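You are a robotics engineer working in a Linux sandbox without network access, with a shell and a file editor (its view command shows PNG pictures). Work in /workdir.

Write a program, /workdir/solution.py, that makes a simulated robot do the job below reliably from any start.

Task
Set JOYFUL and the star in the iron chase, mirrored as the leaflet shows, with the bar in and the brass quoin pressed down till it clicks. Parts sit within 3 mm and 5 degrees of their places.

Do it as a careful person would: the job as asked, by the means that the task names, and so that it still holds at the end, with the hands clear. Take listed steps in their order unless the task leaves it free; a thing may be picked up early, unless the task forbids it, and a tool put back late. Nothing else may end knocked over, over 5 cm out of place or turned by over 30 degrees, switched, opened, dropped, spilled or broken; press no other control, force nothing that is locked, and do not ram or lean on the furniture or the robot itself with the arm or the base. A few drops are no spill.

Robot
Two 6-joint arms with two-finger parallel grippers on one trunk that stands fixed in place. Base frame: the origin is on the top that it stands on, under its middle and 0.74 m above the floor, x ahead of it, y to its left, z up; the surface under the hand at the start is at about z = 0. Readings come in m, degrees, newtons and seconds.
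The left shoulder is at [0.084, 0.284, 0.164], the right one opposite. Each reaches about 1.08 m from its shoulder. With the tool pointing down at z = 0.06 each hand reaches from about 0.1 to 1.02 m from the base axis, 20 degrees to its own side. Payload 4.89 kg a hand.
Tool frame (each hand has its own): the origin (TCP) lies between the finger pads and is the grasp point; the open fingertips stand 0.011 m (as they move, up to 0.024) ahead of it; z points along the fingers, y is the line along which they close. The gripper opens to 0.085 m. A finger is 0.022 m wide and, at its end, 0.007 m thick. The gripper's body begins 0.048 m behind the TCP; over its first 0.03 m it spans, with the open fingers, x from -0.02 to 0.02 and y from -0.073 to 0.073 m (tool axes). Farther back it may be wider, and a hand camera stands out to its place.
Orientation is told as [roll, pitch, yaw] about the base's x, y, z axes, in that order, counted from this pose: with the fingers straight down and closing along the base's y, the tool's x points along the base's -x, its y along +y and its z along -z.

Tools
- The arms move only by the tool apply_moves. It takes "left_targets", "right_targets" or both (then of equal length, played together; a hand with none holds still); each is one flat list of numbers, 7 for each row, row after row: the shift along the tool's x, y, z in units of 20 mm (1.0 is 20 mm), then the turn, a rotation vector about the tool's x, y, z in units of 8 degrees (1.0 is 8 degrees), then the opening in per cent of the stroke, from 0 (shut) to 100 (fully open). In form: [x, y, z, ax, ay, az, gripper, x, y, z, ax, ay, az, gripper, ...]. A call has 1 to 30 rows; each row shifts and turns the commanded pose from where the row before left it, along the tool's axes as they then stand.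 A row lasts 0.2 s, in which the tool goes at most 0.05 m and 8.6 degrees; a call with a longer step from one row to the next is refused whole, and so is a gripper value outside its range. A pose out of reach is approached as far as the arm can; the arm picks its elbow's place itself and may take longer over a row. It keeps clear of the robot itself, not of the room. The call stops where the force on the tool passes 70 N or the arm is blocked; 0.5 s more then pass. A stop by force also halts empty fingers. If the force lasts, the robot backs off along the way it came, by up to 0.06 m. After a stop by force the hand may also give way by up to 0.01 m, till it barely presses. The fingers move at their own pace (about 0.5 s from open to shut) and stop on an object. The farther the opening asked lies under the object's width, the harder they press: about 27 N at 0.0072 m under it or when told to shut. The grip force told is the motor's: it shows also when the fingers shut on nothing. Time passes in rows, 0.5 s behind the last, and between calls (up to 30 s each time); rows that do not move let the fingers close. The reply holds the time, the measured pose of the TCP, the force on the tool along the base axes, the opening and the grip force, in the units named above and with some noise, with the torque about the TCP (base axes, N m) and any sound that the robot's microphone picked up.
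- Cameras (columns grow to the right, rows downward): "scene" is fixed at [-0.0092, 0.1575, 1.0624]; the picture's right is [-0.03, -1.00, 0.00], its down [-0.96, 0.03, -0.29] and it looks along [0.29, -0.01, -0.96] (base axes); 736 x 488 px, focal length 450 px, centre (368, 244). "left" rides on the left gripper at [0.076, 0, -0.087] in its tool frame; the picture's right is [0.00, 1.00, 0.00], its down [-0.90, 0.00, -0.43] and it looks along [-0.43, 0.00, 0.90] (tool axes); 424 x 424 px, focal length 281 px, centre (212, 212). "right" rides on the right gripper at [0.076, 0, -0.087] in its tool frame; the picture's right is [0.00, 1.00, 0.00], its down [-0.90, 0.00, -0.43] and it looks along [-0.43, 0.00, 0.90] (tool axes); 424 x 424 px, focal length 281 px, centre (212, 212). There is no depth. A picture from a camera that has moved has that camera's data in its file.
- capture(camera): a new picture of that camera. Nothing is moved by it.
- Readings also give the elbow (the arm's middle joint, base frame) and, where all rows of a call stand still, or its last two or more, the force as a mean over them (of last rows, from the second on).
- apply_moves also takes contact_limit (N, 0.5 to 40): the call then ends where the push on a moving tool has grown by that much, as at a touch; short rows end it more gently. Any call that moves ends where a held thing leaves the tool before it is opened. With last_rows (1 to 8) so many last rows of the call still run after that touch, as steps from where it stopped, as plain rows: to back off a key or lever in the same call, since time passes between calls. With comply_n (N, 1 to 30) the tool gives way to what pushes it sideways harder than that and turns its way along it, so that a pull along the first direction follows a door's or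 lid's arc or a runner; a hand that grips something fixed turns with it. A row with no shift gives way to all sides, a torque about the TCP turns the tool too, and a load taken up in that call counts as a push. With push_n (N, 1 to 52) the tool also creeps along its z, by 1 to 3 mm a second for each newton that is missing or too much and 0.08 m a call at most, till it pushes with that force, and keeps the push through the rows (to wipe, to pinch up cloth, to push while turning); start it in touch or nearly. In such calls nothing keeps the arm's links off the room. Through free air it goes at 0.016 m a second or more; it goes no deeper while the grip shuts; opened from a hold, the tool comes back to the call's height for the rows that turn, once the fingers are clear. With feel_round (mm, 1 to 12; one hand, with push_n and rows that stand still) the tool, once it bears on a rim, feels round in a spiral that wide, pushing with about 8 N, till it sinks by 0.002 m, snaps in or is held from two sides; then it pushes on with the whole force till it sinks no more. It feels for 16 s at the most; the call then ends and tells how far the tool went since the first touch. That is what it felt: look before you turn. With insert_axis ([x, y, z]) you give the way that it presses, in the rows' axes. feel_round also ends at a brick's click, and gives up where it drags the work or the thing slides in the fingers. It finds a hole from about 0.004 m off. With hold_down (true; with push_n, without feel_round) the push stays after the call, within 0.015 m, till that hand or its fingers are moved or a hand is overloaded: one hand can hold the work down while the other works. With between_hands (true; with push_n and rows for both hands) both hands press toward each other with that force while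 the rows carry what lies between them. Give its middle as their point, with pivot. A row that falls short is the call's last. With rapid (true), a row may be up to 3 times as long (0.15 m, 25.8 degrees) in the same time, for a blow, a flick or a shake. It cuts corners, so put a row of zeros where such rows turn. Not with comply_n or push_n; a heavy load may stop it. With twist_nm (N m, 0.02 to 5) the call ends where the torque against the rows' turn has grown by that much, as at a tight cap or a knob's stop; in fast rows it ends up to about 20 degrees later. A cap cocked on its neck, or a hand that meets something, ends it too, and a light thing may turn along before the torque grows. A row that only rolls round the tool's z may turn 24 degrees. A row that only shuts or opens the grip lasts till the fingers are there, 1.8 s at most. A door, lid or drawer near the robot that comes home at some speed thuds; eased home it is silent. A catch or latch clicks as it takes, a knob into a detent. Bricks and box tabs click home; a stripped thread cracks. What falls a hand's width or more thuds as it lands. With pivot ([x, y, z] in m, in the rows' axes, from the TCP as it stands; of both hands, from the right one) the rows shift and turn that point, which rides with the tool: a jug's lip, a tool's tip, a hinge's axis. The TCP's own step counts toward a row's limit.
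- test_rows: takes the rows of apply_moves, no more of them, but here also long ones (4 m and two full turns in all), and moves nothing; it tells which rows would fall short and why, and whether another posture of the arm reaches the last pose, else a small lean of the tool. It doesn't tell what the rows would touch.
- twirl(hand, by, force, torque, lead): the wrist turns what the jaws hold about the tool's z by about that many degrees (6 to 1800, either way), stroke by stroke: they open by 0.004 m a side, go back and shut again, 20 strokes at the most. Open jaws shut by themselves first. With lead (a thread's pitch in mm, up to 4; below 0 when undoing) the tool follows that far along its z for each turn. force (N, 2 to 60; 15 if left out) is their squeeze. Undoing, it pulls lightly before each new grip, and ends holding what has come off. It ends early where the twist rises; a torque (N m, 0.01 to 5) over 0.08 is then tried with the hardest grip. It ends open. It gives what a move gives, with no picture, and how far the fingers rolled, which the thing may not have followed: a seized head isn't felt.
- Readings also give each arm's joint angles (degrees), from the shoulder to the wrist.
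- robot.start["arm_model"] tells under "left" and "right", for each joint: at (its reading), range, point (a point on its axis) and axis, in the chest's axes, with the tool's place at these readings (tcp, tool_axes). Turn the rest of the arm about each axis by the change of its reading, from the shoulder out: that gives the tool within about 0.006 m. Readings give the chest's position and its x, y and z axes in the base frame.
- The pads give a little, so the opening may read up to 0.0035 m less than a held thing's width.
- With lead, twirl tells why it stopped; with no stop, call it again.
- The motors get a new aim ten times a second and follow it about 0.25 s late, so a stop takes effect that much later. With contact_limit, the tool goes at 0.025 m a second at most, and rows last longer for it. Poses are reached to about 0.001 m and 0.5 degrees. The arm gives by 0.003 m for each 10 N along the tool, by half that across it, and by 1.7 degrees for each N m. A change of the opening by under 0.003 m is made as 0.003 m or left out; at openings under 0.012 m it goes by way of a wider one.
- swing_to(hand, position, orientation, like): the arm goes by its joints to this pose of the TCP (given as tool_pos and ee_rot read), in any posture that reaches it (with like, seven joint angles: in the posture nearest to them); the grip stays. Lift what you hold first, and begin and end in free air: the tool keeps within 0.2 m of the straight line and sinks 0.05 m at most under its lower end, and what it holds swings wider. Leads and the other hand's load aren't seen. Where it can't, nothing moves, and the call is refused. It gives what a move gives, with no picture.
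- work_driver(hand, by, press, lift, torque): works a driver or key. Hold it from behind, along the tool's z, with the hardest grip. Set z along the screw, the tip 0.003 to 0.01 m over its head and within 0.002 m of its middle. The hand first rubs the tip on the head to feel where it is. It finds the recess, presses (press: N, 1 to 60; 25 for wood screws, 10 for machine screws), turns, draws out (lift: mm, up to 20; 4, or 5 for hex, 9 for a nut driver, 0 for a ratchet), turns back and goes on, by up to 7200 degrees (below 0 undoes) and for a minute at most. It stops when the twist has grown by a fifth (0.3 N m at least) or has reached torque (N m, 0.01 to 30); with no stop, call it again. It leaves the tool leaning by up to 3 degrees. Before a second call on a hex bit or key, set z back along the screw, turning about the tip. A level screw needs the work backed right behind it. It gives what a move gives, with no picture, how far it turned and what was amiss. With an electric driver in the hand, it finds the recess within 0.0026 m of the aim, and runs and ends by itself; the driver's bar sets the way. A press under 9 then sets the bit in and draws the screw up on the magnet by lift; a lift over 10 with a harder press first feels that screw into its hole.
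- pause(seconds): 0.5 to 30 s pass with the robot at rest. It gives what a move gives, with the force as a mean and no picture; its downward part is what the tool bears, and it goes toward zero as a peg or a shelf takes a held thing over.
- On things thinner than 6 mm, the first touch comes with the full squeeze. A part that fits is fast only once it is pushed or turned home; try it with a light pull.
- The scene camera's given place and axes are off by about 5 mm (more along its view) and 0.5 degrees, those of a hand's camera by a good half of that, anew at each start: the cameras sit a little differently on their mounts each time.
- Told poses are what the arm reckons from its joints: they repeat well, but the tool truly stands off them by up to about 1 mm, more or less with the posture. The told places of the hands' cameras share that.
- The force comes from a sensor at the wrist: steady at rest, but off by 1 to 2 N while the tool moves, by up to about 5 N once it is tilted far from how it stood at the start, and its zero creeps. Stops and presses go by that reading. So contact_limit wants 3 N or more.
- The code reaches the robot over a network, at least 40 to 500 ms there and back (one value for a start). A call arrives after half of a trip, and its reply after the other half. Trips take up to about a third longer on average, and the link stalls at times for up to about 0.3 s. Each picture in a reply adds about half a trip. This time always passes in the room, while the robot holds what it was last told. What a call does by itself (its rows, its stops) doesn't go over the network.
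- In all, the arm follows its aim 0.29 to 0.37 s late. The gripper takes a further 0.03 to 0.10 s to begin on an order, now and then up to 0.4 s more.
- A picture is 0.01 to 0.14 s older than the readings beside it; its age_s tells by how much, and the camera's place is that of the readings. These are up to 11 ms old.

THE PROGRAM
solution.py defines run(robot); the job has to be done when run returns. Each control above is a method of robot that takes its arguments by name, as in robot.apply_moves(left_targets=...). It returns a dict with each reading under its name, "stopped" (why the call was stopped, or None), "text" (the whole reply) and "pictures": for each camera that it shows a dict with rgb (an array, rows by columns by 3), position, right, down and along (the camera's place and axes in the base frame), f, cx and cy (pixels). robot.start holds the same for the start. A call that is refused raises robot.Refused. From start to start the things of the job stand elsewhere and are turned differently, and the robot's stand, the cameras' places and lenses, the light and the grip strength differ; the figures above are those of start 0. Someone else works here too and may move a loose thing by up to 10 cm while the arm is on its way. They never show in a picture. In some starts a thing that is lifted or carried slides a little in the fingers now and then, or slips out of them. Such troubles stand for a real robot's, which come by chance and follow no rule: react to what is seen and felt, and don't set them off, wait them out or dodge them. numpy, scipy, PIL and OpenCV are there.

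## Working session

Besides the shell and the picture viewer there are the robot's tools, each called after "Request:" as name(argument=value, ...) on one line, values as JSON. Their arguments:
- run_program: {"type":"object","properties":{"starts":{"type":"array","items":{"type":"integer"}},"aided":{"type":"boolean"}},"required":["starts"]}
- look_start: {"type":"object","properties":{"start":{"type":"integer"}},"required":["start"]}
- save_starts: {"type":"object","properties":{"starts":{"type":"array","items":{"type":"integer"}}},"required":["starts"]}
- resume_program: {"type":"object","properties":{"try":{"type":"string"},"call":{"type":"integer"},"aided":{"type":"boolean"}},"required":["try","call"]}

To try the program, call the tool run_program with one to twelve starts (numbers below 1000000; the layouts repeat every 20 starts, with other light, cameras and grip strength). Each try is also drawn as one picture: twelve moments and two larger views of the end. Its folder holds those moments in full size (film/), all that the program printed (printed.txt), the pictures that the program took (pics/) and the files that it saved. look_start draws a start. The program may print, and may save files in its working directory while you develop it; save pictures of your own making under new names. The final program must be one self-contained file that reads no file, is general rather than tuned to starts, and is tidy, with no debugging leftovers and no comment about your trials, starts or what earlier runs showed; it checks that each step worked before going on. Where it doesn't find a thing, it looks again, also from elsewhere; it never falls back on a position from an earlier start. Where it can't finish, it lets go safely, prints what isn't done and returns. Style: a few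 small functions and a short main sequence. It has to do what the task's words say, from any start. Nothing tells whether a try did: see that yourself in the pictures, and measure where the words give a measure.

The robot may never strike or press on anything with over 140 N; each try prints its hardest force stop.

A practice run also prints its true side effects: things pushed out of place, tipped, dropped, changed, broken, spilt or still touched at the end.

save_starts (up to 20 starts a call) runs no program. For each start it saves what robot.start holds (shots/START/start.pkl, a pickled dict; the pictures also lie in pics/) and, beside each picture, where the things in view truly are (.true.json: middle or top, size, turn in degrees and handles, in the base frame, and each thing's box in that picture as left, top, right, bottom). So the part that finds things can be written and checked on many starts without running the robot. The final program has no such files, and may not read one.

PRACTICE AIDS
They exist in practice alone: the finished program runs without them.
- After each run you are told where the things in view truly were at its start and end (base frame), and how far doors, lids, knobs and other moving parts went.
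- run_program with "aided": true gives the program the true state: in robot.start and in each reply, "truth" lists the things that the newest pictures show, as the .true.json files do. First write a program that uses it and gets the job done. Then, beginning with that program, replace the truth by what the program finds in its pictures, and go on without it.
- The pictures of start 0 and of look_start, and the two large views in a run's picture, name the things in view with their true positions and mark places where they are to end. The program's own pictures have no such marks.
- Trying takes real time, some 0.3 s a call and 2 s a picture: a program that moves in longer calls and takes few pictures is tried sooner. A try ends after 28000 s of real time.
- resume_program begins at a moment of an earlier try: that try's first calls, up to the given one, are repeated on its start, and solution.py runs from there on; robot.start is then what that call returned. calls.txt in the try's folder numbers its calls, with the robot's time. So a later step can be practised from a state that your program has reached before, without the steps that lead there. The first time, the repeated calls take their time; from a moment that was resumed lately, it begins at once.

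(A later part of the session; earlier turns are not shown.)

```bash
cd /workdir; cat dev/p1_geometry.py dev/p2_shapes.py
```

```text
"""Sets JOYFUL and the star in the chase, lays the bar in and presses the quoin home.

Lengths are in mm and angles in degrees. A pose is a 4 x 4 matrix in the base frame. The frames of
the parts are chosen so that a part in its place is turned like the chase: x points to the far
wall, y to the left, z up.
"""
from collections import namedtuple
from functools import lru_cache
from itertools import product

import cv2
import numpy as np
from scipy.spatial.transform import Rotation

X, Y, Z = np.eye(3)


class Trouble(Exception):
    """A step did not work out and has to be tried anew."""


# ---------------------------------------------------------------- geometry

def pose(at=(0, 0, 0), turn=(0, 0, 0)):
    """Pose, or stack of poses, from a position and a rotation vector."""
    at, turn = np.broadcast_arrays(np.asarray(at, float), np.asarray(turn, float))
    result = np.zeros(at.shape[:-1] + (4, 4))
    matrices = Rotation.from_rotvec(np.radians(turn).reshape(-1, 3)).as_matrix()
    result[..., :3, :3] = matrices.reshape(at.shape + (3,))
    result[..., :3, 3], result[..., 3, 3] = at, 1
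    return result


def turn_of(frame):
    return Rotation.from_matrix(frame[..., :3, :3]).as_rotvec(degrees=True)


def between(first, second):
    """The second pose as seen from the first."""
    return np.linalg.inv(first) @ second


def rotate(frame, vectors):
    return np.asarray(vectors, float) @ np.swapaxes(frame[..., :3, :3], -1, -2)


def place(frame, points):
    return rotate(frame, points) + (frame[..., None, :3, 3] if frame.ndim > 2 else frame[:3, 3])


def shifted(frame, by):
    return pose(by) @ frame


def unit(vectors):
    return vectors / (np.linalg.norm(vectors, axis=-1, keepdims=True) + 1e-9)


def angle(first, second):
    return np.degrees(np.arccos(np.clip(np.sum(unit(first) * unit(second), -1), -1, 1)))


def heading(frame):
    return np.degrees(np.arctan2(frame[1, 0], frame[0, 0]))


def corners(box):
    return np.array(list(product(*np.transpose(box))), float)


def box_distance(points, box):
    """Signed distance of points from an upright box, given by two opposite corners."""
    outside = np.abs(points - np.mean(box, 0)) - np.ptp(box, axis=0) / 2
    return np.linalg.norm(np.maximum(outside, 0), axis=-1) + np.minimum(outside.max(-1), 0)


def box_blocks(eye, points, box):
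    """Which of the lines of sight from the eye to the points pass through the box."""
    steps = (np.array(box)[:, None] - eye) / (points - eye + 1e-9)
    enter, leave = steps.min(0).max(1), steps.max(0).min(1)
    return (leave - enter > 0.002) & (enter < 0.996) & (leave > 0)


def box_skin(box, step):
    """Points that cover the faces of a box, edges included."""
    axes = [np.linspace(a, b, int(np.ceil(abs(b - a) / step)) + 1) for a, b in np.transpose(box)]
    points = np.array(list(product(*axes)))
    return points[box_distance(points, box) > -1e-6]


# ---------------------------------------------------------------- the things of the job

def arc(x, y, rx, ry, start, end):
    turns = np.radians(np.linspace(start, end, 3 + int(abs(end - start) * rx / 200)))
    return list(zip(x + rx * np.cos(turns), y + ry * np.sin(turns)))


def rectangle(x, y):
    return [(-x, -y), (x, -y), (x, y), (-x, y)]


# Width and mirrored outline of each block in the order of setting, from right to left.
TYPE = {
    'J': (18, [[(14.5, 2), (14.5, 7)] + arc(-7.7, 0, 7, 7, 90, 270) + [(-4.8, -7), (-4.8, -2)]
               + arc(-7.7, 0, 2, 2, 270, 90)]),
    'O': (30, [arc(0, 0, 14.65, 13.05, 0, 346), arc(0, 0, 9.6, 8, 341, 0)]),
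    'Y': (25.5, [[(-0.9, 2.5), (-14.5, 2.5), (-14.5, -2.5), (-0.9, -2.5)]
                 + arc(12, -8.2, 2.6, 2.6, -125, 55) + [(4.5, 0)]
                 + arc(12, 8.2, 2.6, 2.6, -55, 125)]),
    'F': (23, [[(-14.5, -9.5), (14.5, -9.5), (14.5, 9.5), (9.5, 9.5), (9.5, -4.5), (2.5, -4.5),
                (2.5, 6.7), (-2.5, 6.7), (-2.5, -4.5), (-14.5, -4.5)]]),
    'U': (28, [[(14.5, 7), (14.5, 12)] + arc(-2.5, 0, 12, 12, 90, 270)
               + [(14.5, -12), (14.5, -7)] + arc(-2.5, 0, 7, 7, 270, 90)]),
    'L': (20.5, [[(-14.5, -8.2), (14.5, -8.2), (14.5, -3.2), (-9.5, -3.2), (-9.5, 8.2),
                  (-14.5, 8.2)]]),
    'star': (34, [[arc(-1.3, 0, r, r, 36 * i, 0)[0] for i, r in enumerate([15.8, 6.6] * 5)]]),
}
BLOCK_LENGTH, BODY, RELIEF = 36, 21.3, 1.7
BAR, QUOIN, BOARD = (14, 180, 18), (22, 50, 21), (240, 520, 8.5)
# The chase, from the middle of its floor: inner half sizes, wall, floor plate and lugs.
INNER_X, INNER_Y, WALL, WALL_TOP, PLATE = 36.65, 91, 9, 12, 5
LUG_X, LUG_IN, LUG_OUT, LUG_TOP = -22.6, 25.6, 35.5, 10


def edge(start, end, first, second, brighter=(0, 0, 0)):
    """Samples along an edge: point, direction, both faces' normals and the way to the light side."""
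    start, end = np.array(start, float), np.array(end, float)
    length = np.linalg.norm(end - start)
    count = int(np.clip(length / 3, 1, 18 + length / 12))
    return [[start + (end - start) * (i + 0.5) / count, unit(end - start), first, second, brighter]
            for i in range(count)]


def sides(outline, z):
    """Start, end and outward normal of each side of an outline with the solid on its left."""
    ring = np.c_[outline, np.full(len(outline), z)]
    ahead = np.roll(ring, -1, 0)
    return list(zip(ring, ahead, np.cross(unit(ahead - ring), Z)))


class Thing:
    """A rigid thing: boxes that hide and obstruct, edges that can be seen, and its pose."""

    def __init__(self, name, boxes, edges=(), at=None):
        self.name, self.boxes, self.edges, self.pose = name, boxes, np.array(edges, float), at


def distance_to(things, points):
    """How far each point is from the nearest of the things."""
    nearest = np.full(len(points), np.inf)
    for thing in things:
        local = place(np.linalg.inv(thing.pose), points)
        for box in thing.boxes:
            nearest = np.minimum(nearest, box_distance(local, box))
    return nearest


class Part(Thing):
    """A box with its frame in the middle, of one colour but for the darker marks on its top."""

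    def __init__(self, name, size, colour, marks=(), relief=0):
        self.size, self.colour, self.half = np.array(size, float), colour, np.array(size) / 2
        x, y, z = self.half
        edges = []
        for a, b, side in sides(rectangle(x, y), z):
            edges += edge(a, b, side, Z) + edge(a - 2 * z * Z, b - 2 * z * Z, side, -Z)
            edges += edge(a, a - 2 * z * Z, side, unit(a - b))
        for outline in marks if relief else ():
            for a, b, side in sides(outline, z):
                edges += edge(a, b, side, Z, side)
                edges += edge(a + relief * Z, b + relief * Z, -side, Z, side)
        super().__init__(name, [[-self.half, self.half + relief * Z]], edges)
        self.top = np.array(list(product(np.linspace(1 - x, x - 1, int(x)),
                                         np.linspace(1 - y, y - 1, int(y * (1 if relief else 2))),
                                         [z + relief / 2])))
        depth = sum(np.clip([cv2.pointPolygonTest(np.float32(outline), tuple(point[:2]), True)
                             for point in self.top], -1, 1) / 2 * (-1) ** (i * (relief > 0))
                    for i, outline in enumerate(marks))
        self.marks = unit(depth - np.mean(depth)) if len(marks) else None
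        self.skin, self.seat = box_skin(self.boxes[0], 4), None


def make_parts():
    blocks = [Part(name, (BLOCK_LENGTH, width, BODY), 'wood', glyph, RELIEF)
              for name, (width, glyph) in TYPE.items()]
    grooves = [np.add(rectangle(7.8, 0.6), (0, 6 * i)) for i in range(-3, 4)]
    return blocks + [Part('bar', BAR, 'brown'), Part('quoin', QUOIN, 'brass', grooves)]


def alike(part):
    """Turns after which a part looks as before."""
    if part.name == 'bar':
        return pose(turn=[0 * X, 180 * X, 180 * Y, 180 * Z])
    return pose(turn=[0 * Z, 180 * Z][:1 + (part.name in ('O', 'quoin'))])


def rolls_needed(part, frame):
    """How many quarter turns it takes to bring a part face up."""
    return min(round(angle((frame @ turn)[:3, 2], Z) / 90) for turn in alike(part))


def place_in_chase(part):
    """Where a part belongs, in the frame of the chase."""
    widths = [width for width, _ in TYPE.values()]
    if part.name in TYPE:
        i = list(TYPE).index(part.name)
        y = sum(widths[:i]) + widths[i] / 2 - INNER_Y + 0.1 * (i + 1) + 0.5 * (part.name == 'star')
        return pose((INNER_X - BLOCK_LENGTH / 2 - 0.3, y, part.half[2]))
    bar_side = INNER_X - BLOCK_LENGTH - BAR[0]
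    x = bar_side + BAR[0] / 2 if part.name == 'bar' else (bar_side - INNER_X) / 2
    return pose((x, 0, part.half[2]))


def release_in_chase(part):
    """Where a part is let go. The bar leans back, so that a finger has room beside the row."""
    if part.name != 'bar':
        return place_in_chase(part)
    return pose((LUG_X + 5.3, 0, 0), -18 * Y) @ pose(part.half * (1, 0, 1))


def in_place(part, seat):
    """Whether a part at this pose in the chase counts as set. The bar is closed up later."""
    offsets = between(place_in_chase(part), seat @ alike(part))
    return ((np.abs(offsets[0, :3, 3]) < (8 if part.name == 'bar' else 3.5, 3.5, 2.5)).all()
            and np.linalg.norm(turn_of(offsets), axis=1).min() < 4.5)


def make_chase():
    x, y, wide, long = INNER_X, INNER_Y, INNER_X + WALL, INNER_Y + WALL
    boxes = [[(-wide, -long, -PLATE), (wide, long, -0.7)]]
    inner = [(-x, y), (x, y), (x, -y), (-x, -y)]
    for s, first, last in ((-1, -LUG_OUT, -LUG_IN), (1, LUG_IN, LUG_OUT)):
        boxes += [[(s * x, -long, 0), (s * wide, long, WALL_TOP)],
                  [(-wide, s * y, 0), (wide, s * long, WALL_TOP)],
                  [(-x, first, 0), (LUG_X, last, LUG_TOP)]]
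        inner += [(-x, first), (LUG_X, first), (LUG_X, last), (-x, last)]
    edges = []
    for a, b, side in sides(inner, 0):
        top = (LUG_TOP if LUG_X in (a[0], b[0]) else WALL_TOP) * Z
        edges += edge(a - 0.4 * Z, b - 0.4 * Z, Z, Z, side)
        edges += edge(a + top, b + top, -side, Z, side)
    for a, b, side in sides(rectangle(wide, long), WALL_TOP):
        edges += edge(a, b, side, Z)
    return Thing('chase', boxes, edges)


def tip_ahead(gap):
    """How far the fingertips stand ahead of the tool's origin at this opening."""
    return np.interp(gap, [0, 14, 36, 50, 60, 70, 78, 85],
                     [23.9, 24.4, 22.9, 21, 19, 16.4, 13.8, 11.2])


def make_hand(gap, at=None):
    """The gripper in the tool's frame, with the edges of its open fingers."""
    tip, y = tip_ahead(gap), gap / 2
    boxes, edges = [], []
    for s in (-1, 1):
        boxes += [[(-11, s * y, tip - 38), (11, s * (y + 7), tip)],
                  [(-8, s * y, tip - 38), (8, s * (y + 13.5), tip - 6)],
                  [(-15, s * (y + 1), tip - 52), (15, s * (y + 24), tip - 29)],
                  [(-20, s * y / 2, -90), (20, s * (66 + gap / 9), tip - 48)]]
        pad, back = s * (y + 0.43), s * (y + 6.77)
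        edges += 3 * edge((11, pad + s, tip - 4), (11, back - s, tip - 4), -Z, -Z, Z)
        edges += edge((-8, pad, tip), (8, pad, tip), -Z, -Z, -s * Y)
        edges += edge((-11.5, pad, tip - 25), (-11.5, pad, tip - 5), -Z, -Z, -s * Y)
        edges += 2 * edge((11, back, tip - 13), (11, back, tip - 5), -Z, -Z, s * Y)
    return Thing('hand', boxes + [[(-21, -40, -90), (21, 40, -48)]], edges, at)


# What stands behind the fingers, in the tool's frame: body, camera and plug.
WRIST_BOXES = [[(-38, -38, -190), (38, 38, -90)], [(38, -24, -120), (102, 24, -80)],
               [(-54, -22, -122), (-25, 22, -82)]]

# The table with the robot's post, the bracket and the foot of the post, and the feet of the arms.
STAND_BOXES = [[(-2000, -2000, -99), (2000, 2000, 0)], [(-25, -25, 0), (25, 25, 1100)],
               [(-60, -29, 0), (70, 29, 135)], [(-50, -50, 0), (50, 50, 20)],
               [(-15, 345, 0), (135, 495, 100)], [(-15, -495, 0), (135, -345, 100)]]
```

```bash
cd /workdir; cat dev/p3_track.py
```

```text
# ---------------------------------------------------------------- measuring in pictures

MAT_RED, MAT_BLUE = -0.33, -0.16


def nudged(frame, step, axes):
    """The frame shifted and turned about its own origin by six numbers along the given axes."""
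    step = np.asarray(step, float)
    result = pose(turn=step[..., 3:] @ axes.T) @ frame
    result[..., :3, 3] = frame[..., :3, 3] + step[..., :3] @ axes.T
    return result


def camera_pose(picture):
    axes = np.array([picture['right'], picture['down'], picture['along']]).T
    return pose(np.array(picture['position']) * 1000,
                Rotation.from_matrix(axes).as_rotvec(degrees=True))


def sample(image, pixels):
    flat = np.clip(pixels.reshape(-1, pixels.shape[-2], 2), -9, 9999).astype(np.float32)
    values = cv2.remap(image, flat, None, cv2.INTER_LINEAR, borderMode=cv2.BORDER_REPLICATE)
    return values.reshape(pixels.shape[:-1] + image.shape[2:])


class View:
    """A picture with the place of its camera, and the hand that it was taken from.

    Red and blue are told as logarithms of their ratio to green, freed of the camera's colour cast.
    """

    def __init__(self, picture, correction=np.eye(4), hand=None):
        self.rgb = np.asarray(picture['rgb'], np.float32)
        self.light = (self.rgb / 255) ** 2.2
        self.tone = np.log(cv2.GaussianBlur(self.rgb, (0, 0), 0.6) + 8)
        self.red, self.blue = (self.tone[..., i] - self.tone[..., 1] for i in (0, 2))
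        mat = (self.red < -0.13) & (self.blue < -0.02) & (self.tone[..., 1] > 3.9)
        if mat.mean() > 0.02:
            self.red -= np.median(self.red[mat]) - MAT_RED
            self.blue -= np.median(self.blue[mat]) - MAT_BLUE
        self.focal, self.centre = picture['f'], np.array([picture['cx'], picture['cy']]) - 0.5
        self.told, self.hand = camera_pose(picture), hand
        self.pose = self.told @ correction

    @property
    def eye(self):
        return self.pose[:3, 3]

    def project(self, points):
        local = (points - self.eye) @ self.pose[:3, :3]
        return local[..., :2] / np.maximum(local[..., 2:], 1) * self.focal + self.centre

    def onto(self, pixels, height):
        """Where the lines of sight through these pixels meet the level at this height."""
        flat = (np.asarray(pixels, float) - self.centre) / self.focal
        rays = rotate(self.pose, np.concatenate([flat, np.ones_like(flat[..., :1])], -1))
        drop = np.minimum(rays[..., 2:], -0.05)
        return self.eye + rays * (np.asarray(height)[..., None] - self.eye[2]) / drop

    def frames(self, pixels, margin=4):
        return ((pixels > margin) & (pixels < np.array(self.rgb.shape[1::-1]) - margin)).all(-1)

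    def shows(self, points, things):
        """Which points lie in the picture and behind none of the things."""
        seen = self.frames(self.project(points))
        for thing in things:
            inverse = np.linalg.inv(thing.pose)
            eye, local = place(inverse, self.eye), place(inverse, points)
            for box in thing.boxes:
                seen &= ~box_blocks(eye, local, box)
        return seen

    def cover(self, things, grow=0):
        """Mask of the pixels that the things' boxes take up."""
        mask = np.zeros(self.red.shape, np.uint8)
        for thing in things:
            for box in thing.boxes:
                points = place(thing.pose, box_skin(box, np.ptp(box, axis=0).max() / 3))
                points = points[(points - self.eye) @ self.pose[:3, 2] > 15]
                if len(points):
                    cv2.fillConvexPoly(mask, cv2.convexHull(np.int32(self.project(points) + 0.5)), 1)
        return cv2.dilate(mask, np.ones((2 * grow + 1,) * 2)) > 0

    def edges_of(self, thing, frame):
        """Points, pixels and normals of a thing's edges, and which of them stand out clearly."""
        points = place(frame, thing.edges[:, 0])
        along, first, second = (rotate(frame, thing.edges[:, i]) for i in (1, 2, 3))
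        sight = unit(self.eye - points)
        facing = np.array([np.sum(sight * first, -1), np.sum(sight * second, -1)])
        clear = np.where(thing.edges[:, 4].any(1), (facing[0] > 0) & (facing[1] > 0.3),
                         (facing.max(0) > 0.12) & (np.abs(facing - 0.05) > 0.07).all(0))
        pixels = self.project(points)
        normals = unit(self.project(points + along * 0.1) - pixels)[..., ::-1] * (1, -1)
        return points, pixels, normals, clear


def match_edges(view, thing, radius, hiding):
    """Looks across each visible edge sample for the picture's edge.

    Gives the points, their normals in the picture, how far off the edge was found, and a weight.
    """
    points, pixels, normals, clear = view.edges_of(thing, thing.pose)
    others = [other for other in hiding if other is not thing]
    if thing.name != 'hand':
        clear &= view.shows(points, [thing] if len(thing.boxes) > 1 else [])
        for side in (-1, 1):
            clear &= view.shows(points + side * rotate(view.pose, normals @ np.eye(2, 3)), others)
    if not clear.any():
        return points[clear], normals[clear], np.zeros(0), np.zeros(0)
    points, pixels, normals = points[clear], pixels[clear], normals[clear]
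    brighter = view.project(points + rotate(thing.pose, thing.edges[clear, 4])) - pixels
    sign = np.sign(np.sum(brighter * normals, 1))
    steps = np.arange(-radius - 2.5, radius + 2.6, 0.5)
    across = pixels[:, None] + steps[:, None] * normals[:, None]
    tangents = normals[:, None, ::-1] * (1, -1)
    profile = np.mean([sample(view.light, across + t * tangents) for t in (-1.5, -0.5, 0.5, 1.5)], 0)
    slope = cv2.filter2D(profile, -1, np.array([[-0.1, -0.4, -0.5, 0, 0.5, 0.4, 0.1]]))
    strength = np.linalg.norm(slope, axis=2) * (slope[..., 1] * sign[:, None] >= 0)
    middle = strength[:, 4:-4]
    peaks = middle * ((middle >= strength[:, 3:-5]) & (middle > strength[:, 5:-3]))
    best = (peaks * np.exp(-0.5 * (steps[4:-4] / radius) ** 2)).argmax(1) + 4
    rows = np.arange(len(best))
    before, peak, after = (strength[rows, best + i] for i in (-1, 0, 1))
    offsets = steps[best] + 0.25 * (before - after) / np.minimum(before - 2 * peak + after, -1e-9)
    contrast = peaks[rows, best - 4] / (np.linalg.norm(profile[rows, best], axis=1) + 0.03)
    return points, normals, offsets, np.clip((contrast - 0.08) / 0.4, 0, 1)


def leverage(view, points, normals, frame, axes):
    """How far edges move in the picture for each mm and degree that the frame is nudged."""
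    local = (points - view.eye) @ view.pose[:3, :3]
    depth = local[:, 2:]
    pull = np.c_[normals, -np.sum(normals * local[:, :2], 1) / depth[:, 0]] * view.focal / depth
    pull = rotate(view.pose, pull)
    return np.c_[pull @ axes, np.radians(np.cross(points - frame[:3, 3], pull) @ axes)]


def robust_step(levers, offsets, weights, so_far, spread, radius):
    """The nudge that best explains the offsets, given how far off the start is likely to be."""
    stiffness, step = (0.6 / np.asarray(spread, float)) ** 2, np.zeros(len(spread))
    for scale in (1, 0.7, 0.5, 0.35, 0.25, 0.25):
        trust = weights / (1 + ((offsets - levers @ step) / (scale * radius)) ** 2) ** 1.5
        step = np.linalg.solve(levers.T @ (levers * trust[:, None]) + np.diag(stiffness),
                               levers.T @ (trust * offsets) - stiffness * so_far)
    return step


def track(thing, views, spread, hiding=(), axes=np.eye(3), radii=(4, 3, 2, 1.5, 1.5), riders=()):
    """Refines a thing's pose by its edges and by those of the things that ride along with it.

    Gives the share of the edges that fit, and their number.
    """
    start, moved = thing.pose, np.zeros(6)
    for radius in radii:
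        rows = []
        for view, each in product(views, [thing, *riders]):
            points, normals, offsets, weights = match_edges(view, each, radius, [view.hand, *hiding])
            rows.append(np.c_[leverage(view, points, normals, thing.pose, axes), offsets, weights])
        rows = np.concatenate(rows)
        moved += robust_step(rows[:, :6], rows[:, 6], rows[:, 7], moved, spread, radius)
        before, thing.pose = thing.pose, nudged(start, moved, axes)
        for rider in riders:
            rider.pose = thing.pose @ between(before, rider.pose)
    fits = np.minimum(3 * rows[:, 7], 1) * np.exp(-(rows[:, 6] / 0.9) ** 2)
    return fits.sum() / max(len(fits), 1), len(fits)


def fit_mount(views, chase):
    """Where a hand's camera truly sits, from views of the chase and of the open fingers."""
    start, moved = chase.pose, np.zeros(12)
    for radius in (12, 9, 6, 5, 5, 4, 3, 2, 1.5, 1.5):
        rows = []
        for view in views:
            for thing, weight in ((chase, 0.06), (view.hand, radius < 6)):
                points, normals, offsets, weights = match_edges(view, thing, radius, [view.hand])
                of_chase = leverage(view, points, normals, chase.pose, np.eye(3)) * (thing is chase)
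                of_camera = -leverage(view, points, normals, view.pose, view.pose[:3, :3])
                rows.append(np.c_[of_chase, of_camera, offsets, weights * weight, weights])
        rows = np.concatenate(rows)
        moved += robust_step(rows[:, :12], rows[:, 12], rows[:, 13], moved,
                             (6, 6, 1, 0.05, 0.05, 2, 3, 3, 5, 0.3, 0.3, 0.3), radius)
        chase.pose, correction = nudged(start, moved[:6], np.eye(3)), pose(moved[6:9], moved[9:])
        for view in views:
            view.pose = view.told @ correction
    fits = np.abs(rows[rows[:, 14] > 0.5, 12]) < 0.8
    return correction, fits.sum() / max(len(fits), 80 * len(views))


def squared(hold):
    """A part's pose in the tool's frame once the pads have centred it and turned it flat to them."""
    face = hold[:3, np.abs(hold[1, :3]).argmax()]
    face = face * np.sign(face[1])
    return nudged(hold, np.r_[0, -hold[1, 3], 0, unit(np.cross(face, Y)) * angle(face, Y)], np.eye(3))


def fit_in_hand(view, part, hiding):
    """Refines the pose of a held part, which may have slid between the pads. Gives the fit."""
    start, axes = part.pose, view.hand.pose[:3, :3]
    fit, count = track(part, [view], (1, 0.05, 0.1, 0.02, 0.1, 0.05), hiding, axes)
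    fits = [(fit * (count > 15) + 0.06, part.pose)]
    for x, z, turn in sorted(product((0, -4, 4), (0, 4), (0, -12, 12)), key=np.count_nonzero):
        part.pose = nudged(start, (x, 0, z, 0, turn, 0), axes)
        fit, count = track(part, [view], (2, 0.05, 1, 0.02, 3, 0.05), hiding, axes, (6, 4, 3, 2, 1.5))
        fits.append((fit * (count > 15), part.pose))
        if max(fit for fit, _ in fits) > 0.65:
            break
    note('   fits', np.array([f for f, _ in fits]), 'free', between(view.hand.pose, fits[1][1])[:3, 3] - between(view.hand.pose, start)[:3, 3])
    fit, part.pose = max(fits, key=lambda item: item[0])
    return fit
```

```bash
cd /workdir; cat dev/p4_find.py
```

```text
# ---------------------------------------------------------------- finding things

COLOURS = {
    'mat': lambda red, blue: (red < -0.13) & (blue < -0.05) & (blue > red - 0.1),
    'ink': lambda red, blue: (red + blue > 0.3) & (red > 0.3),
    'paper': lambda red, blue: (abs(red) < 0.12) & (blue > -0.14),
    'wood': lambda red, blue: (red > -0.03) & (red + blue < 0.1) & (blue < -0.08) & (blue > -1),
    'brown': lambda red, blue: (red > 0.15) & (abs(red + blue - 0.17) < 0.3),
    'brass': lambda red, blue: (red > -0.25) & (red < 0.07 - 0.3 * blue) & (blue < 0.04),
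}
UPRIGHT, ON_A_SIDE = [0 * X], [90 * X, -90 * X, 90 * Y, -90 * Y]
# How far off a first guess may be, in mm and degrees, for a tilted and for a flat part.
TILTED, FLAT = (8, 8, 4, 6, 6, 8), (8, 8, 0.05, 0.05, 0.05, 8)


def coloured(view, name):
    return COLOURS[name](view.red, view.blue)


def blobs(mask, least):
    """The pixels of each patch of the mask, largest first."""
    count, labels = cv2.connectedComponents(mask.astype(np.uint8))
    sizes = np.bincount(labels.ravel())
    return [np.argwhere(labels == i)[:, ::-1] for i in np.argsort(-sizes) if i and sizes[i] >= least]


def mat_points(view):
    """Points of the green mat that the view shows."""
    mask = cv2.morphologyEx(coloured(view, 'mat').astype(np.uint8), cv2.MORPH_OPEN, np.ones((3, 3)))
    patches = [view.onto(pixels, BOARD[2]) for pixels in blobs(mask, 150)]
    patches = [p for p in patches if 50 < p[:, 0].mean() < 700 and abs(p[:, 1].mean()) < 600]
    return np.concatenate(patches) if patches else None


def rectangles(view, size, height, middle, allowed, count=4):
    """Poses of the likeliest level rectangles of this size and height, by their four edges."""
    scale, found = (view.eye[2] - height) / view.focal * 1.2, []
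    cells = int(min(800 / scale, 480))
    half = np.round(np.array(size) / 2 / scale).astype(int)
    square = np.float32([(0, 0), (cells, 0), (cells, cells), (0, cells)])
    layers = np.dstack([view.tone, allowed.astype(np.float32)])
    for yaw in np.arange(0, 180, min(7.5, 200 * scale / max(size))):
        plan = pose((*middle[:2], height), yaw * Z) @ pose((-cells * scale / 2, -cells * scale / 2, 0))
        world = place(plan, square @ np.eye(2, 3) * scale)
        local = (world - view.eye) @ view.pose[:3, :3]
        pixels = local[:, :2] / local[:, 2:] * view.focal + view.centre
        flat = cv2.warpPerspective(layers, cv2.getPerspectiveTransform(np.float32(pixels), square),
                                   (cells, cells))
        slopes = [np.sqrt(cv2.transform(cv2.Sobel(flat, -1, 1 - i, i) ** 2, np.array([[1., 1, 1, 0]])))
                  for i in (0, 1)]
        score = flat[..., 3].copy()
        for i in (0, 1):
            firm = np.maximum(slopes[i] - 1.5 * slopes[1 - i], 0)
            firm = cv2.dilate(firm / (firm + 0.6), np.ones((3, 3)))
            firm = cv2.blur(firm, (1, 2 * half[1] - 1) if i == 0 else (2 * half[0] - 1, 1))
            score *= np.roll(firm, half[i], 1 - i) * np.roll(firm, -half[i], 1 - i)
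        for _ in range(count):
            _, best, _, cell = cv2.minMaxLoc(score)
            found.append((best, plan @ pose((cell[0] * scale, cell[1] * scale, 0))))
            cv2.circle(score, cell, int(half.min()) + 3, 0, -1)
    kept = []
    for _, frame in sorted(found, key=lambda item: -item[0]):
        if all(np.linalg.norm(frame[:3, 3] - other[:3, 3]) > 8 for other in kept):
            kept.append(frame)
    return kept[:count]


def mark_match(view, part, frames):
    """How well the marks on a part's top agree with the picture, for each of these poses."""
    signal = view.red + view.blue if part.colour == 'wood' else -view.tone[..., 1]
    values = sample(signal, view.project(place(frames, part.top)))
    return unit(values - values.mean(-1, keepdims=True)) @ part.marks


def facing(view, frames):
    """How squarely the tops of things at these poses face the camera."""
    return np.sum(unit(view.eye - frames[..., :3, 3]) * frames[..., :3, 2], -1)


def likeness(views, part):
    """From 0 to 1, how well the colour and the marks in the pictures suit a part at its pose."""
    points = place(part.pose, np.r_[box_skin([-part.half * 0.7, part.half * 0.7], 6), part.top[::3]])
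    colour, ink, marks = 0, 0, []
    for view in views:
        pixels = view.project(points[view.shows(points, [view.hand])])
        if len(pixels) > len(points) / 3:
            red, blue = sample(view.red, pixels), sample(view.blue, pixels)
            inked = COLOURS['ink'](red, blue) & (part.colour == 'wood')
            colour = max(colour, 1.25 * np.mean(COLOURS[part.colour](red, blue) | inked))
            ink = max(ink, inked.mean())
            if part.marks is not None and facing(view, part.pose) > 0.25:
                match = mark_match(view, part, part.pose)
                far = np.linalg.norm(view.eye - part.pose[:3, 3]) > 260
                marks.append(match / 0.85 if part.colour == 'wood' else max(match / 0.5, 0.9 * far))
    unseen = 1 if part.marks is None else 0.8 * max(0, 1 - 3 * ink)
    return min(colour, 1) * (np.clip(max(marks), 0.3, 1) if marks else unseen)


def is_flat(frame):
    return np.abs(frame[2, :3]).max() > 0.9995


def laid(view, part, bed, turns, point, pixel):
    """Poses of a part, turned as given and lying on a bed, with this point of it at a pixel."""
    frames = bed @ turns
    offsets = rotate(frames, [point])[:, 0]
    heights = bed[2, 3] - place(turns, corners(part.boxes[0]))[..., 2].min(-1) + offsets[:, 2]
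    frames[:, :3, 3] = view.onto(np.tile(pixel, (len(turns), 1)), heights) - offsets
    return frames


class Scene:
    """What is known of the things on the table. A pose of None means that the thing is lost."""

    def __init__(self):
        self.parts, self.chase = make_parts(), make_chase()
        x, y, z = np.divide(BOARD, 2)
        self.board = Thing('board', [[(-x, -y, -2 * z), (x, y, 0)]])
        self.leaflet = Thing('leaflet', [[(-2, -215, -20), (150, 215, 300)]])
        self.table = Thing('table', STAND_BOXES, at=np.eye(4))

    def solids(self, but=None):
        things = [self.table, self.board, self.leaflet, self.chase, *self.parts]
        return [thing for thing in things if thing.pose is not None and thing is not but]

    def hiding(self):
        return [thing for thing in (self.chase, *self.parts) if thing.pose is not None]

    def loose(self):
        """The parts that are still to be set, in their order."""
        return [part for part in self.parts if part.seat is None]

    def forget_loose(self):
        for part in self.loose():
            part.pose = None

    def level(self, points):
        """Height of the top of whatever is known to lie under these points."""
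        height = np.zeros(np.shape(points)[:-1])
        for thing in [self.board] + self.hiding():
            inverse = np.linalg.inv(thing.pose)
            feet = place(inverse, points * (1, 1, 0))
            for box in thing.boxes:
                ends = [(corner - feet) / (inverse[:3, 2] + 1e-9) for corner in box]
                enter, leave = np.minimum(*ends).max(-1), np.maximum(*ends).min(-1)
                height = np.maximum(height, leave * (leave > enter))
        return height

    def clearance(self, points, but=None):
        """How far each point is from the nearest known thing."""
        return distance_to(self.solids(but), points)

    def open_ground(self, view, but=()):
        """Mask of the pixels in which a lost part may show."""
        pixels = np.dstack(np.indices(view.red.shape)[::-1])
        spots = place(np.linalg.inv(self.board.pose), view.onto(pixels, 15))
        near = (np.abs(spots[..., 0]) < 260) & (np.abs(spots[..., 1]) < 420)
        known = [part for part in self.parts if part.pose is not None and part not in but]
        return near & ~view.cover([view.hand], 1) & ~view.cover(known) & ~self.on_leaflet(view, pixels)

    def on_leaflet(self, view, pixels):
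        if self.leaflet.pose is None:
            return np.zeros(pixels.shape[:2], bool)
        spots = place(np.linalg.inv(self.leaflet.pose), view.onto(pixels, 25))
        return (spots[..., 0] > -10) & (np.abs(spots[..., 1]) < 215 + spots[..., 0])

    def guess_board(self, view):
        """Takes the middle of what shows of the mat for the middle of the board."""
        points = mat_points(view)
        if points is not None:
            self.board.pose = pose(np.percentile(points, [2, 98], axis=0).mean(0))

    def find_board(self, view):
        points = mat_points(view)
        if points is None:
            return False
        centre, size, yaw = cv2.minAreaRect(np.float32(points[:, :2]))
        yaw = (yaw + 90 * (size[0] > size[1]) + 90) % 180 - 90
        whole = np.allclose(sorted(size), BOARD[:2], rtol=0.06)
        if whole:
            self.board.pose = pose((*centre, BOARD[2]), yaw * Z)
        return whole

    def find_leaflet(self, view):
        """Fits a line to where the table gives way to the paper, beyond the board."""
        x, y = np.meshgrid(np.arange(100, 330.), np.arange(-420, 421, 4.))
        points = place(self.board.pose, np.dstack([x, y, np.full_like(x, -BOARD[2])]))
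        paper = coloured(view, 'paper') & ~view.cover([view.hand], 2) & (view.tone[..., 1] > 4.2)
        pixels = view.project(points)
        paper = (sample(paper.astype(np.float32), pixels) > 0.5) & view.frames(pixels)
        paper = cv2.morphologyEx(paper.astype(np.uint8), cv2.MORPH_OPEN, np.ones((2, 3))) > 0
        foot = points[np.arange(len(x)), paper.argmax(1)][paper.any(1)]
        lines = [(foot[:, 0] + foot[:, 1] * np.tan(np.radians(yaw)), yaw)
                 for yaw in np.arange(-25, 25, 0.5)]
        votes = [(abs(xs - x0) < 3, x0, yaw) for xs, yaw in lines for x0 in xs[::3]]
        if not votes:
            return False
        on_line, x0, yaw = max(votes, key=lambda vote: vote[0].sum())
        line = pose((x0, 0, 0), yaw * Z)
        along = place(np.linalg.inv(line), foot[on_line])[:, 1]
        self.leaflet.pose = line @ pose((0, (along.min() + along.max()) / 2, 0), 26 * Y)
        self.leaflet.boxes[0] = [(-2, -425 + np.ptp(along) / 2, -20), (150, 425 - np.ptp(along) / 2, 300)]
        return np.ptp(along) > 200

    def find_chase(self, view):
        pixels = np.dstack(np.indices(view.red.shape)[::-1])
        spots = place(np.linalg.inv(self.board.pose), view.onto(pixels, 20))
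        allowed = (np.abs(spots[..., :2]) < np.add(BOARD[:2], 100) / 2).all(-1)
        top, tried = BOARD[2] + PLATE + WALL_TOP, []
        for size in ((2 * INNER_X, 2 * INNER_Y), (2 * (INNER_X + WALL), 2 * (INNER_Y + WALL))):
            for frame, half_turn in product(
                    rectangles(view, size, top, self.board.pose[:3, 3], allowed, 2), (0, 180)):
                self.chase.pose = frame @ pose(-WALL_TOP * Z, half_turn * Z)
                fit, count = track(self.chase, [view], (6, 6, 4, 0.01, 0.01, 3), radii=(6, 4, 3, 2, 1.5))
                tried.append((fit * (count > 60), self.chase.pose))
        fit, frame = max(tried, key=lambda item: item[0])
        self.chase.pose = self.on_board(frame, view) if fit > 0.45 else None
        return fit > 0.45

    def on_board(self, frame, view):
        """The pose of the chase, slid along the line of sight to where it stands on the board."""
        return pose(view.onto(view.project(frame[:3, 3]), BOARD[2] + PLATE), heading(frame) * Z)

    def beds(self, middle, size):
        """Tilts and heights at which something of this size may lie around a level pose."""
        grid = box_skin([np.r_[-size / 2, 0], np.r_[size / 2, 0]], 4)
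        levels = self.level(place(middle, grid))
        flat = [pose(height * Z) for height in np.unique(np.round([levels.min(), levels.max()]))]
        if len(flat) == 1:
            return flat
        slope = rotate(middle, np.linalg.lstsq(grid, levels - levels.mean(), rcond=None)[0])
        steepness = np.clip(np.degrees(np.arctan(np.linalg.norm(slope))), 3, 35)
        return flat + [pose((levels.min() + levels.max()) / 2 * Z, unit(np.cross(slope, Z)) * tilt)
                       for tilt in (steepness, 22)]

    def settle(self, views, part, frame):
        """Fits a lying part from this guess on. Gives how sure that is, the part and its pose."""
        part.pose, spread, hiding = frame, FLAT if is_flat(frame) else TILTED, self.hiding()
        views = views[:1] + [view for view in views[1:]
                             if view.shows(frame[None, :3, 3], [view.hand])[0]]
        track(part, views[:1], spread, hiding, radii=(5, 3, 2))
        fit, count = track(part, views, spread, hiding, radii=(3, 2, 1.5))
        score = fit * likeness(views, part) * min(1, count / 25) * (1 if spread is FLAT else 0.93)
        frame, part.pose = part.pose, None
        return score, part, frame

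    def by_glyph(self, views, blocks):
        """Fits for the patches of red in the first view."""
        view, yaws = views[0], pose(turn=np.arange(0, 360, 10)[:, None] * Z)
        least = 50 * (view.focal / view.eye[2]) ** 2
        for pixels in blobs(coloured(view, 'ink') & self.open_ground(view), least)[:12]:
            guesses, pixel = [], pixels.mean(0)
            beds = self.beds(pose(view.onto(pixel, 30)), np.array([40, 40]))
            for block, bed, stance in product(blocks, beds, pose(turn=UPRIGHT + ON_A_SIDE)):
                middle = np.average(block.top, 0, block.marks - block.marks.min())
                frames = laid(view, block, bed, yaws @ stance, middle, pixel)
                scores = mark_match(view, block, frames) * (facing(view, frames) > 0.25)
                guesses.append((scores.max() + 0.05 * stance[2, 2], block, frames[scores.argmax()]))
            for score, block, frame in sorted(guesses, key=lambda guess: -guess[0])[:2 + len(beds)]:
                if score > 0.5:
                    yield self.settle(views, block, frame)

    def by_outline(self, views, part, stances):
        """Fits for rectangles in the first view that match the part in one of these stances."""
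        view = views[0]
        allowed = self.open_ground(view) & coloured(view, part.colour)
        allowed = cv2.morphologyEx(allowed.astype(np.uint8), cv2.MORPH_CLOSE, np.ones((5, 5)))
        for stance in pose(turn=stances):
            size = np.abs(stance[:3, :3]) @ part.size
            for frame in rectangles(view, size[:2], size[2] + 6, view.onto(view.centre, 0), allowed):
                turns = pose(turn=np.add((0, 180), heading(frame))[:, None] * Z) @ stance
                for bed in self.beds(frame, size[:2] + 4):
                    for guess in laid(view, part, bed, turns[:1 + (part.colour == 'wood')],
                                      stance[2, :3] * size[2] / 2, view.project(frame[:3, 3])):
                        yield self.settle(views, part, guess)

    def accept(self, fits, least):
        """Gives each lost part the pose that fits best, unless something else is there."""
        for score, part, frame in sorted(fits, key=lambda fit: -fit[0]):
            core = place(frame, box_skin([-part.half * 0.5, part.half * 0.5], 8))
            if score > least and part.pose is None and self.clearance(core).min() > 0:
                part.pose, seat = frame, between(self.chase.pose, frame)
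                part.seat = seat if in_place(part, seat) else None
                note('found', part.name, '%.2f' % score, frame[:3, 3].round(), '%.0f/%.0f' % (heading(frame), angle(frame[:3, 2], Z)), part.seat is not None)

    def find_parts(self, views):
        """Looks for lost parts that show their face, and for the one due next in any stance."""
        orders = [views[i:] + views[:i] for i in range(len(views))]
        for least, order in product((0.7, 0.5), orders):
            lost = [part for part in self.parts if part.pose is None]
            if any(part.colour == 'wood' for part in lost):
                self.accept(self.by_glyph(order, [p for p in lost if p.colour == 'wood']), least)
            for part in lost:
                if part.colour != 'wood':
                    self.accept(self.by_outline(order, part, UPRIGHT), least)
        for part in self.loose()[:1]:
            if part.pose is None:
                stances = [90 * X, 90 * Y, 180 * X]
                self.accept([fit for order in orders
                             for fit in self.by_outline(order, part, stances)], 0.35)

    def confirm(self, views, part):
        """Refines the pose of a lying part from near by. Tells whether it is there at all."""
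        score, _, frame = self.settle(views, part, part.pose)
        note('confirm', part.name, '%.2f' % score)
        part.pose = frame if score > 0.4 else None
        return part.pose is not None

    def follow_chase(self, views):
        """Refines the pose of the chase, and then the seats of the parts that are set in it."""
        before, hiding = self.chase.pose, self.hiding()
        riders = [part for part in self.parts if part.seat is not None]
        fit, count = track(self.chase, views, (1.5, 1.5, 0.01, 0.01, 0.01, 1), hiding,
                           radii=(6, 4, 3, 2, 1.5), riders=riders)
        note('chase fit %.2f' % fit, count, self.chase.pose[:3, 3], '%.2f' % heading(self.chase.pose), 'moved', (self.chase.pose - before)[:3, 3])
        found = fit > 0.35 and count > 30
        for part in riders if found else ():
            fit, count = track(part, views, (0.2, 0.2, 0.01, 0.01, 0.01, 0.2), hiding, radii=(2, 1.5))
            if fit > 0.5 and count > 25:
                part.seat = between(self.chase.pose, part.pose)
            part.pose = self.chase.pose @ part.seat
        return found

    def check_seat(self, views, part):
        """Tells whether a part lies flat in its place in the chase, and notes just where."""
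        if part.seat is None:
            turns = between(self.chase.pose @ alike(part), part.pose)
            turn = alike(part)[np.linalg.norm(turn_of(turns), axis=1).argmin()]
            part.pose = self.chase.pose @ place_in_chase(part) @ turn
        hiding = self.hiding()
        fit, count = track(part, views, (2, 2, 0.01, 0.01, 0.01, 2), hiding, radii=(4, 3, 2, 1.5))
        seat, score = between(self.chase.pose, part.pose), fit * likeness(views, part)
        free_fit, _ = track(part, views, (2, 2, 2, 4, 4, 2), hiding)
        note('SEAT', part.name, 'fit %.2f score %.2f' % (fit, score), count, (seat - place_in_chase(part))[:3, 3], 'free %.2f' % free_fit, (between(self.chase.pose, part.pose) - place_in_chase(part))[:3, 3], '%.1f' % angle(part.pose[:3, 2], Z))
        good = score > 0.4 and count > 15 and fit > free_fit - 0.25 and in_place(part, seat)
        part.seat, part.pose = (seat, self.chase.pose @ seat) if good else (None, None)
        return good

    def review(self, views):
        """Finds board and chase again, and forgets the parts that are no longer set in it."""
        self.find_board(views[0])
        before = self.chase.pose
        if not self.follow_chase(views) and not self.find_chase(views[0]):
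            self.chase.pose = before
        for part in self.parts:
            part.pose = None if part.seat is None else self.chase.pose @ part.seat
        for part in self.parts:
            if part.seat is not None:
                self.check_seat(views, part)
```

```bash
cd /workdir; cat dev/p5_arm.py dev/p6_plan.py
```

```text
# ---------------------------------------------------------------- the arms

OPEN = 85


def pointing(at, yaw=0, pitch=0):
    """Tool pose with the fingers down, pitched and then turned about the vertical."""
    return pose(at, yaw * Z) @ pose(turn=(180 + pitch) * Y)


class Arm:
    """One arm with its gripper and camera."""

    def __init__(self, robot, side):
        self.robot, self.side, self.outward = robot, side, 1 if side == 'left' else -1
        self.shoulder = 1000 * np.add(robot.start['arm_model'][side]['point'][0],
                                      robot.start['chest position'])
        self.clicked = False
        self.read(robot.start)
        self.aim, self.opening = self.tool, OPEN
        self.mount = between(self.tool, camera_pose(robot.start['pictures'][side]))
        self.correction, self.measured = np.eye(4), False
        self.parking = pointing((560, self.outward * 286, 450))
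        self.other_arm = [(10, -self.outward * 215, 100), (155, -self.outward * 490, 660)]

    def read(self, reply):
        turn = Rotation.from_euler('xyz', reply[self.side + '_ee_rot'], degrees=True)
        self.tool = pose(np.multiply(reply[self.side + '_tool_pos'], 1000),
                         turn.as_rotvec(degrees=True)) @ pointing((0, 0, 0))
        self.gap = reply[self.side + '_finger_gap'] * 1000
        self.force, self.reply = np.array(reply[self.side + '_contact_force']), reply
        heard = [line for line in reply['text'].splitlines() if line.startswith('heard')]
        self.clicked |= any(word in line for line in heard for word in ('snap', 'click'))
        if heard: note('HEARD', heard)

    def look(self):
        picture = self.robot.capture(camera=self.side)['pictures'][self.side]
        self.tool = camera_pose(picture) @ np.linalg.inv(self.mount)
        return View(picture, self.correction, make_hand(self.gap, self.tool))

    def wrist(self, at, along):
        """For a tool at this point and direction: its wrist, the wrist's axis and the arm's normal."""
        centre = at - 242 * along
        x, y, _ = centre - self.shoulder
        pan = np.arctan2(y, x) + self.outward * np.arcsin(134 / max(np.hypot(x, y), 134))
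        across = np.array([-np.sin(pan), np.cos(pan), 0])
        return centre, unit(np.cross(across, along)), across

    def roll(self, tool):
        _, axis, _ = self.wrist(tool[:3, 3], tool[:3, 2])
        return np.degrees(np.arctan2(-axis @ tool[:3, 1], axis @ tool[:3, 0]))

    def wrist_joints(self, tool):
        """Points in the wrist's housings, or None where the arm cannot hold this pose well."""
        centre, axis, across = self.wrist(tool[:3, 3], tool[:3, 2])
        elbow_side = centre + 100 * axis + self.outward * 134 * across
        if (np.linalg.norm((centre - self.shoulder)[:2]) < 190 or abs(self.roll(tool)) > 168
                or not 160 < np.linalg.norm(elbow_side - self.shoulder) < 795
                or abs(across @ tool[:3, 2]) > 0.9):
            return None
        return np.array([centre, centre + 100 * axis, elbow_side, centre + 70 * tool[:3, 2]])

    def path(self, start, goal, step=40, bow=0):
        """Poses along a line, with the last joint going the way that its range allows."""
        rolls = self.roll(start), self.roll(goal)
        count = int(1 + max((np.linalg.norm(goal[:3, 3] - start[:3, 3]) + 3 * abs(bow)) / step,
                            (abs(rolls[1] - rolls[0]) + angle(start[:3, 2], goal[:3, 2])) / 8))
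        while True:
            poses = []
            for share in np.linspace(0, 1, count + 1):
                frame = shifted(start + (goal - start) * share, 4 * share * (1 - share) * bow * X)
                along = unit(frame[:3, 2])
                _, axis, _ = self.wrist(frame[:3, 3], along)
                x = rotate(pose(turn=along * np.interp(share, (0, 1), rolls)), axis)
                frame[:3, :3] = np.c_[x, np.cross(along, x), along]
                poses.append(frame)
            poses = np.array(poses)
            turns = np.linalg.norm(turn_of(between(poses[:-1], poses[1:])), axis=1)
            if turns.max() < 8.3 or count > 90:
                return list(poses[1:])
            count += 1 + count // 8

    def rows(self, poses):
        steps = between(np.array([self.aim] + poses[:-1]), np.array(poses))
        opening = np.full(len(poses), self.opening / OPEN * 100)
        rows = np.c_[steps[:, :3, 3] / 20, turn_of(steps) / 8, opening]
        return {self.side + '_targets': rows.ravel().tolist()}

    def reaches(self, poses):
        """Whether the robot itself finds these poses, taken in turn, in reach."""
        sparse = poses[::-1][::1 + len(poses) // 29][::-1]
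        try:
            return 'fall short' not in self.robot.test_rows(**self.rows(sparse))['text']
        except self.robot.Refused:
            return False

    def play(self, poses, **options):
        """Goes through the poses, one to a row. Tells whether it got there without being stopped."""
        for first in range(0, len(poses), 30):
            chunk = poses[first:first + 30]
            try:
                self.read(self.robot.apply_moves(**self.rows(chunk), **options))
            except self.robot.Refused as refusal:
                raise Trouble(f'a move was refused: {refusal}')
            self.aim = chunk[-1]
            miss = between(self.aim, self.tool)
            if (self.reply['stopped'] or np.linalg.norm(miss[:3, 3]) > 5
                    or np.linalg.norm(turn_of(miss)) > 3):
                note('SHORT', miss[:3, 3], self.force, self.reply['stopped'] or [l for l in self.reply['text'].split('\n') if not l.startswith(('left', 'right', 'chest', 'time'))])
                self.aim = self.tool
                return False
        return True

    def move(self, goal, step=40, rest=0, **options):
        return self.play(self.path(self.aim, goal, step) + [goal] * rest, **options)

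    def steer(self, goal, step=4, **options):
        """Moves as near to a pose as the motors' steps of 1 mm and half a degree allow."""
        turn, shift = turn_of(goal @ np.linalg.inv(self.tool)), (goal - self.tool)[:3, 3]
        change = np.r_[np.round(shift), np.round(2 * turn) / 2 * (np.abs(turn) > 0.6)]
        return self.move(nudged(self.aim, change, np.eye(3)), step, 1, **options)

    def grip(self, opening):
        self.opening = float(np.clip(opening, 0, OPEN))
        self.play([self.aim])


# ---------------------------------------------------------------- planning

# A way to hold a part: its pose in the tool's frame and its width between the pads.
Grasp = namedtuple('Grasp', 'hold width cost')
Transfer = namedtuple('Transfer', 'arm grasp opening goal')
APPROACH, HOVER = 45, 32


@lru_cache(None)
def hand_skin(gap):
    """Points on the hand in the tool's frame, and the margin that each is to keep."""
    boxes = make_hand(gap).boxes + WRIST_BOXES
    points = np.concatenate([box_skin(box, 4 if box[1][2] > 0 else 14) for box in boxes])
    return points, np.clip((tip_ahead(gap) - 20 - points[:, 2]) / 8, 0, 10)


def breadth(part, hold):
    """How much room a part that is held in this way takes between the pads."""
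    return np.abs(hold[1, :3]) @ part.size


@lru_cache(None)
def grasps(part, loose):
    """Ways to hold a part by two opposite faces, square on or aslant, by the rim or deeply.

    Loose ones take it far off its middle, or with the pads askew to its faces.
    """
    found = []
    for axis, sign, turn in product(np.flatnonzero(part.size < 60), (1, -1), range(0, 360, 15)):
        y = sign * np.eye(3)[axis]
        z = rotate(pose(turn=turn * y), np.eye(3)[axis - 1])
        x, middle = np.cross(y, z), np.min(part.half / (np.abs(z) + 1e-9))
        off = np.abs(x) @ part.size / 5 if loose else 2.5
        depths = ((min(middle, 20), 0), (7, 1), (5, 2))[:2 if loose else 3]
        for (depth, cost), shift, skew in product(depths, (0, 1, -1),
                                                  (0, 10, -10, 20, -20) if loose else (0,)):
            tool = np.eye(4)
            tool[:3] = np.c_[x, y, z, z * (depth - middle - tip_ahead(part.size[axis])) + x * shift * off]
            hold = nudged(np.linalg.inv(tool), (0, 0, 0, skew, 0, 0), np.eye(3))
            found.append(Grasp(hold, breadth(part, hold), cost + abs(shift) * off / 8 + abs(skew) / 4))
    return found


def backed(tool, by):
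    return tool @ pose(-by * Z)


def raised(tool, height):
    return shifted(tool, max(0, height - tool[2, 3]) * Z)


class Planner:
    """Finds grasps, free spots and ways among the things of a scene."""

    def __init__(self, scene):
        self.scene, self.setbacks, self.dice = scene, 0, np.random.default_rng(0)

    def room(self, arm, tool, gaps, part=None):
        """How much room the hand has at a pose with these openings; below 0 it cannot be there."""
        joints = arm.wrist_joints(tool)
        if joints is None:
            return -1
        points, margins = map(np.concatenate, zip(*[hand_skin(round(gap)) for gap in gaps]))
        points = np.r_[place(tool, points), joints]
        distances = np.minimum(self.scene.clearance(points, part), box_distance(points, arm.other_arm))
        return (distances - np.r_[margins, 72, 72, 72, 55]).min()

    def way(self, arm, start, goal, gap, part=None, hold=None):
        """Poses that lead up, across and down to the goal, as low as is free, or None."""
        def free(tool):
            return self.room(arm, tool, [gap], part) > 3 and (
                hold is None or self.scene.clearance(place(tool @ hold, part.skin), part).min() > 5)

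        step = 35 if hold is None else 18
        for height, bow in product((0, 90, 115, 160, 230, 320, 400), (0, 50, -50, 120, -120)):
            first, last = raised(start, height), raised(goal, height)
            across = arm.path(first, last, step, bow)
            if len(across) < 90 and all(map(free, across[::-1])):
                up = arm.path(start, first, step) + [first] * 2 if first[2, 3] > start[2, 3] else []
                down = [last] * 2 + arm.path(last, goal, step) if last[2, 3] > goal[2, 3] else []
                return up + across + down
        return None

    def spots(self, part, count=3):
        """The roomiest places on the board, where a part can be put down for a new grip."""
        grid = np.array(list(product(range(-60, 81, 20), range(-220, 221, 20), [200.])))
        points, found = place(self.scene.board.pose, grid), []
        things = [thing for thing in self.scene.hiding() if thing is not part]
        taken = np.concatenate([place(thing.pose, box_skin(thing.boxes[0], 10)) for thing in things])
        space = np.linalg.norm(points[:, None, :2] - taken[:, :2], axis=2).min(1)
        score = np.minimum(space, 65) - np.abs(points[:, 0] - 310) / 8 - np.abs(points[:, 1]) / 20
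        for point in points[np.argsort(-score)]:
            if len(found) < count and all(np.linalg.norm(point - other) > 50 for other in found):
                found.append(point)
        return [point * (1, 1, 0) + BOARD[2] * Z for point in found]

    def rests(self, part, rolls):
        """Poses on free spots in which a part is so many quarter turns from face up."""
        stances = pose(turn=(UPRIGHT, ON_A_SIDE, [180 * X])[rolls])
        for spot, stance, yaw in product(self.spots(part), stances, (0, 180, 90, -90)):
            frame = pose(spot, (heading(self.scene.board.pose) + yaw) * Z) @ stance
            frame = shifted(frame, -rotate(frame, part.skin)[:, 2].min() * Z)
            if (abs(frame[0, 2]) < 0.5 or part.name == 'bar') and \
                    self.scene.clearance(place(frame, part.skin) + 8 * Z, part).min() > 7:
                yield frame

    def transfers(self, arm, part, goals, loose):
        """Ways for an arm to take a part to one of the goals, the better ones first.

        After repeated setbacks the order is stirred up, so that other ways get their turn.
        """
        options, found, openings = [], [], {}
        along = np.array([grasp.hold[2, :3] for grasp in grasps(part, loose)])
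        for goal in goals:
            leans = np.array([angle(rotate(frame, along), -Z) for frame in (part.pose, goal)])
            for i in np.flatnonzero(leans.max(0) < 65):
                grasp, stir = grasps(part, loose)[i], 3 * max(0, self.setbacks - 1) * self.dice.random()
                options.append((grasp.cost + leans[:, i].sum() / 15 + stir, i, grasp, goal))
        for cost, i, grasp, goal in sorted(options, key=lambda option: option[0]):
            while found and found[0][0] < cost:
                yield found.pop(0)[1]
            tool, end = (frame @ np.linalg.inv(grasp.hold) for frame in (part.pose, goal))
            if i not in openings:
                openings[i] = self.opening(arm, tool, grasp.width, part)
            opening, room = openings[i]
            end_room = room > 0.5 and self.room(arm, end, [grasp.width], part)
            if end_room > 0.3:
                cost += max(0, 4 - room) + max(0, 2 - end_room) + (grasp.width + 14 - opening) / 6
                cost += abs(arm.roll(tool) - arm.roll(end)) / 300 + max(0, abs(arm.roll(end)) - 140) / 15
                found.append((cost, Transfer(arm, grasp, opening, goal)))
                found.sort(key=lambda item: item[0])
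        yield from (transfer for _, transfer in found)

    def opening(self, arm, tool, width, part):
        """How wide the fingers can come down around a part, and the room that they then have."""
        for opening in (width + 14, width + 10, width + 7):
            room = self.room(arm, tool, [opening], part)
            if room > 3:
                break
        return opening, min(room, self.room(arm, tool, [width], part))
```

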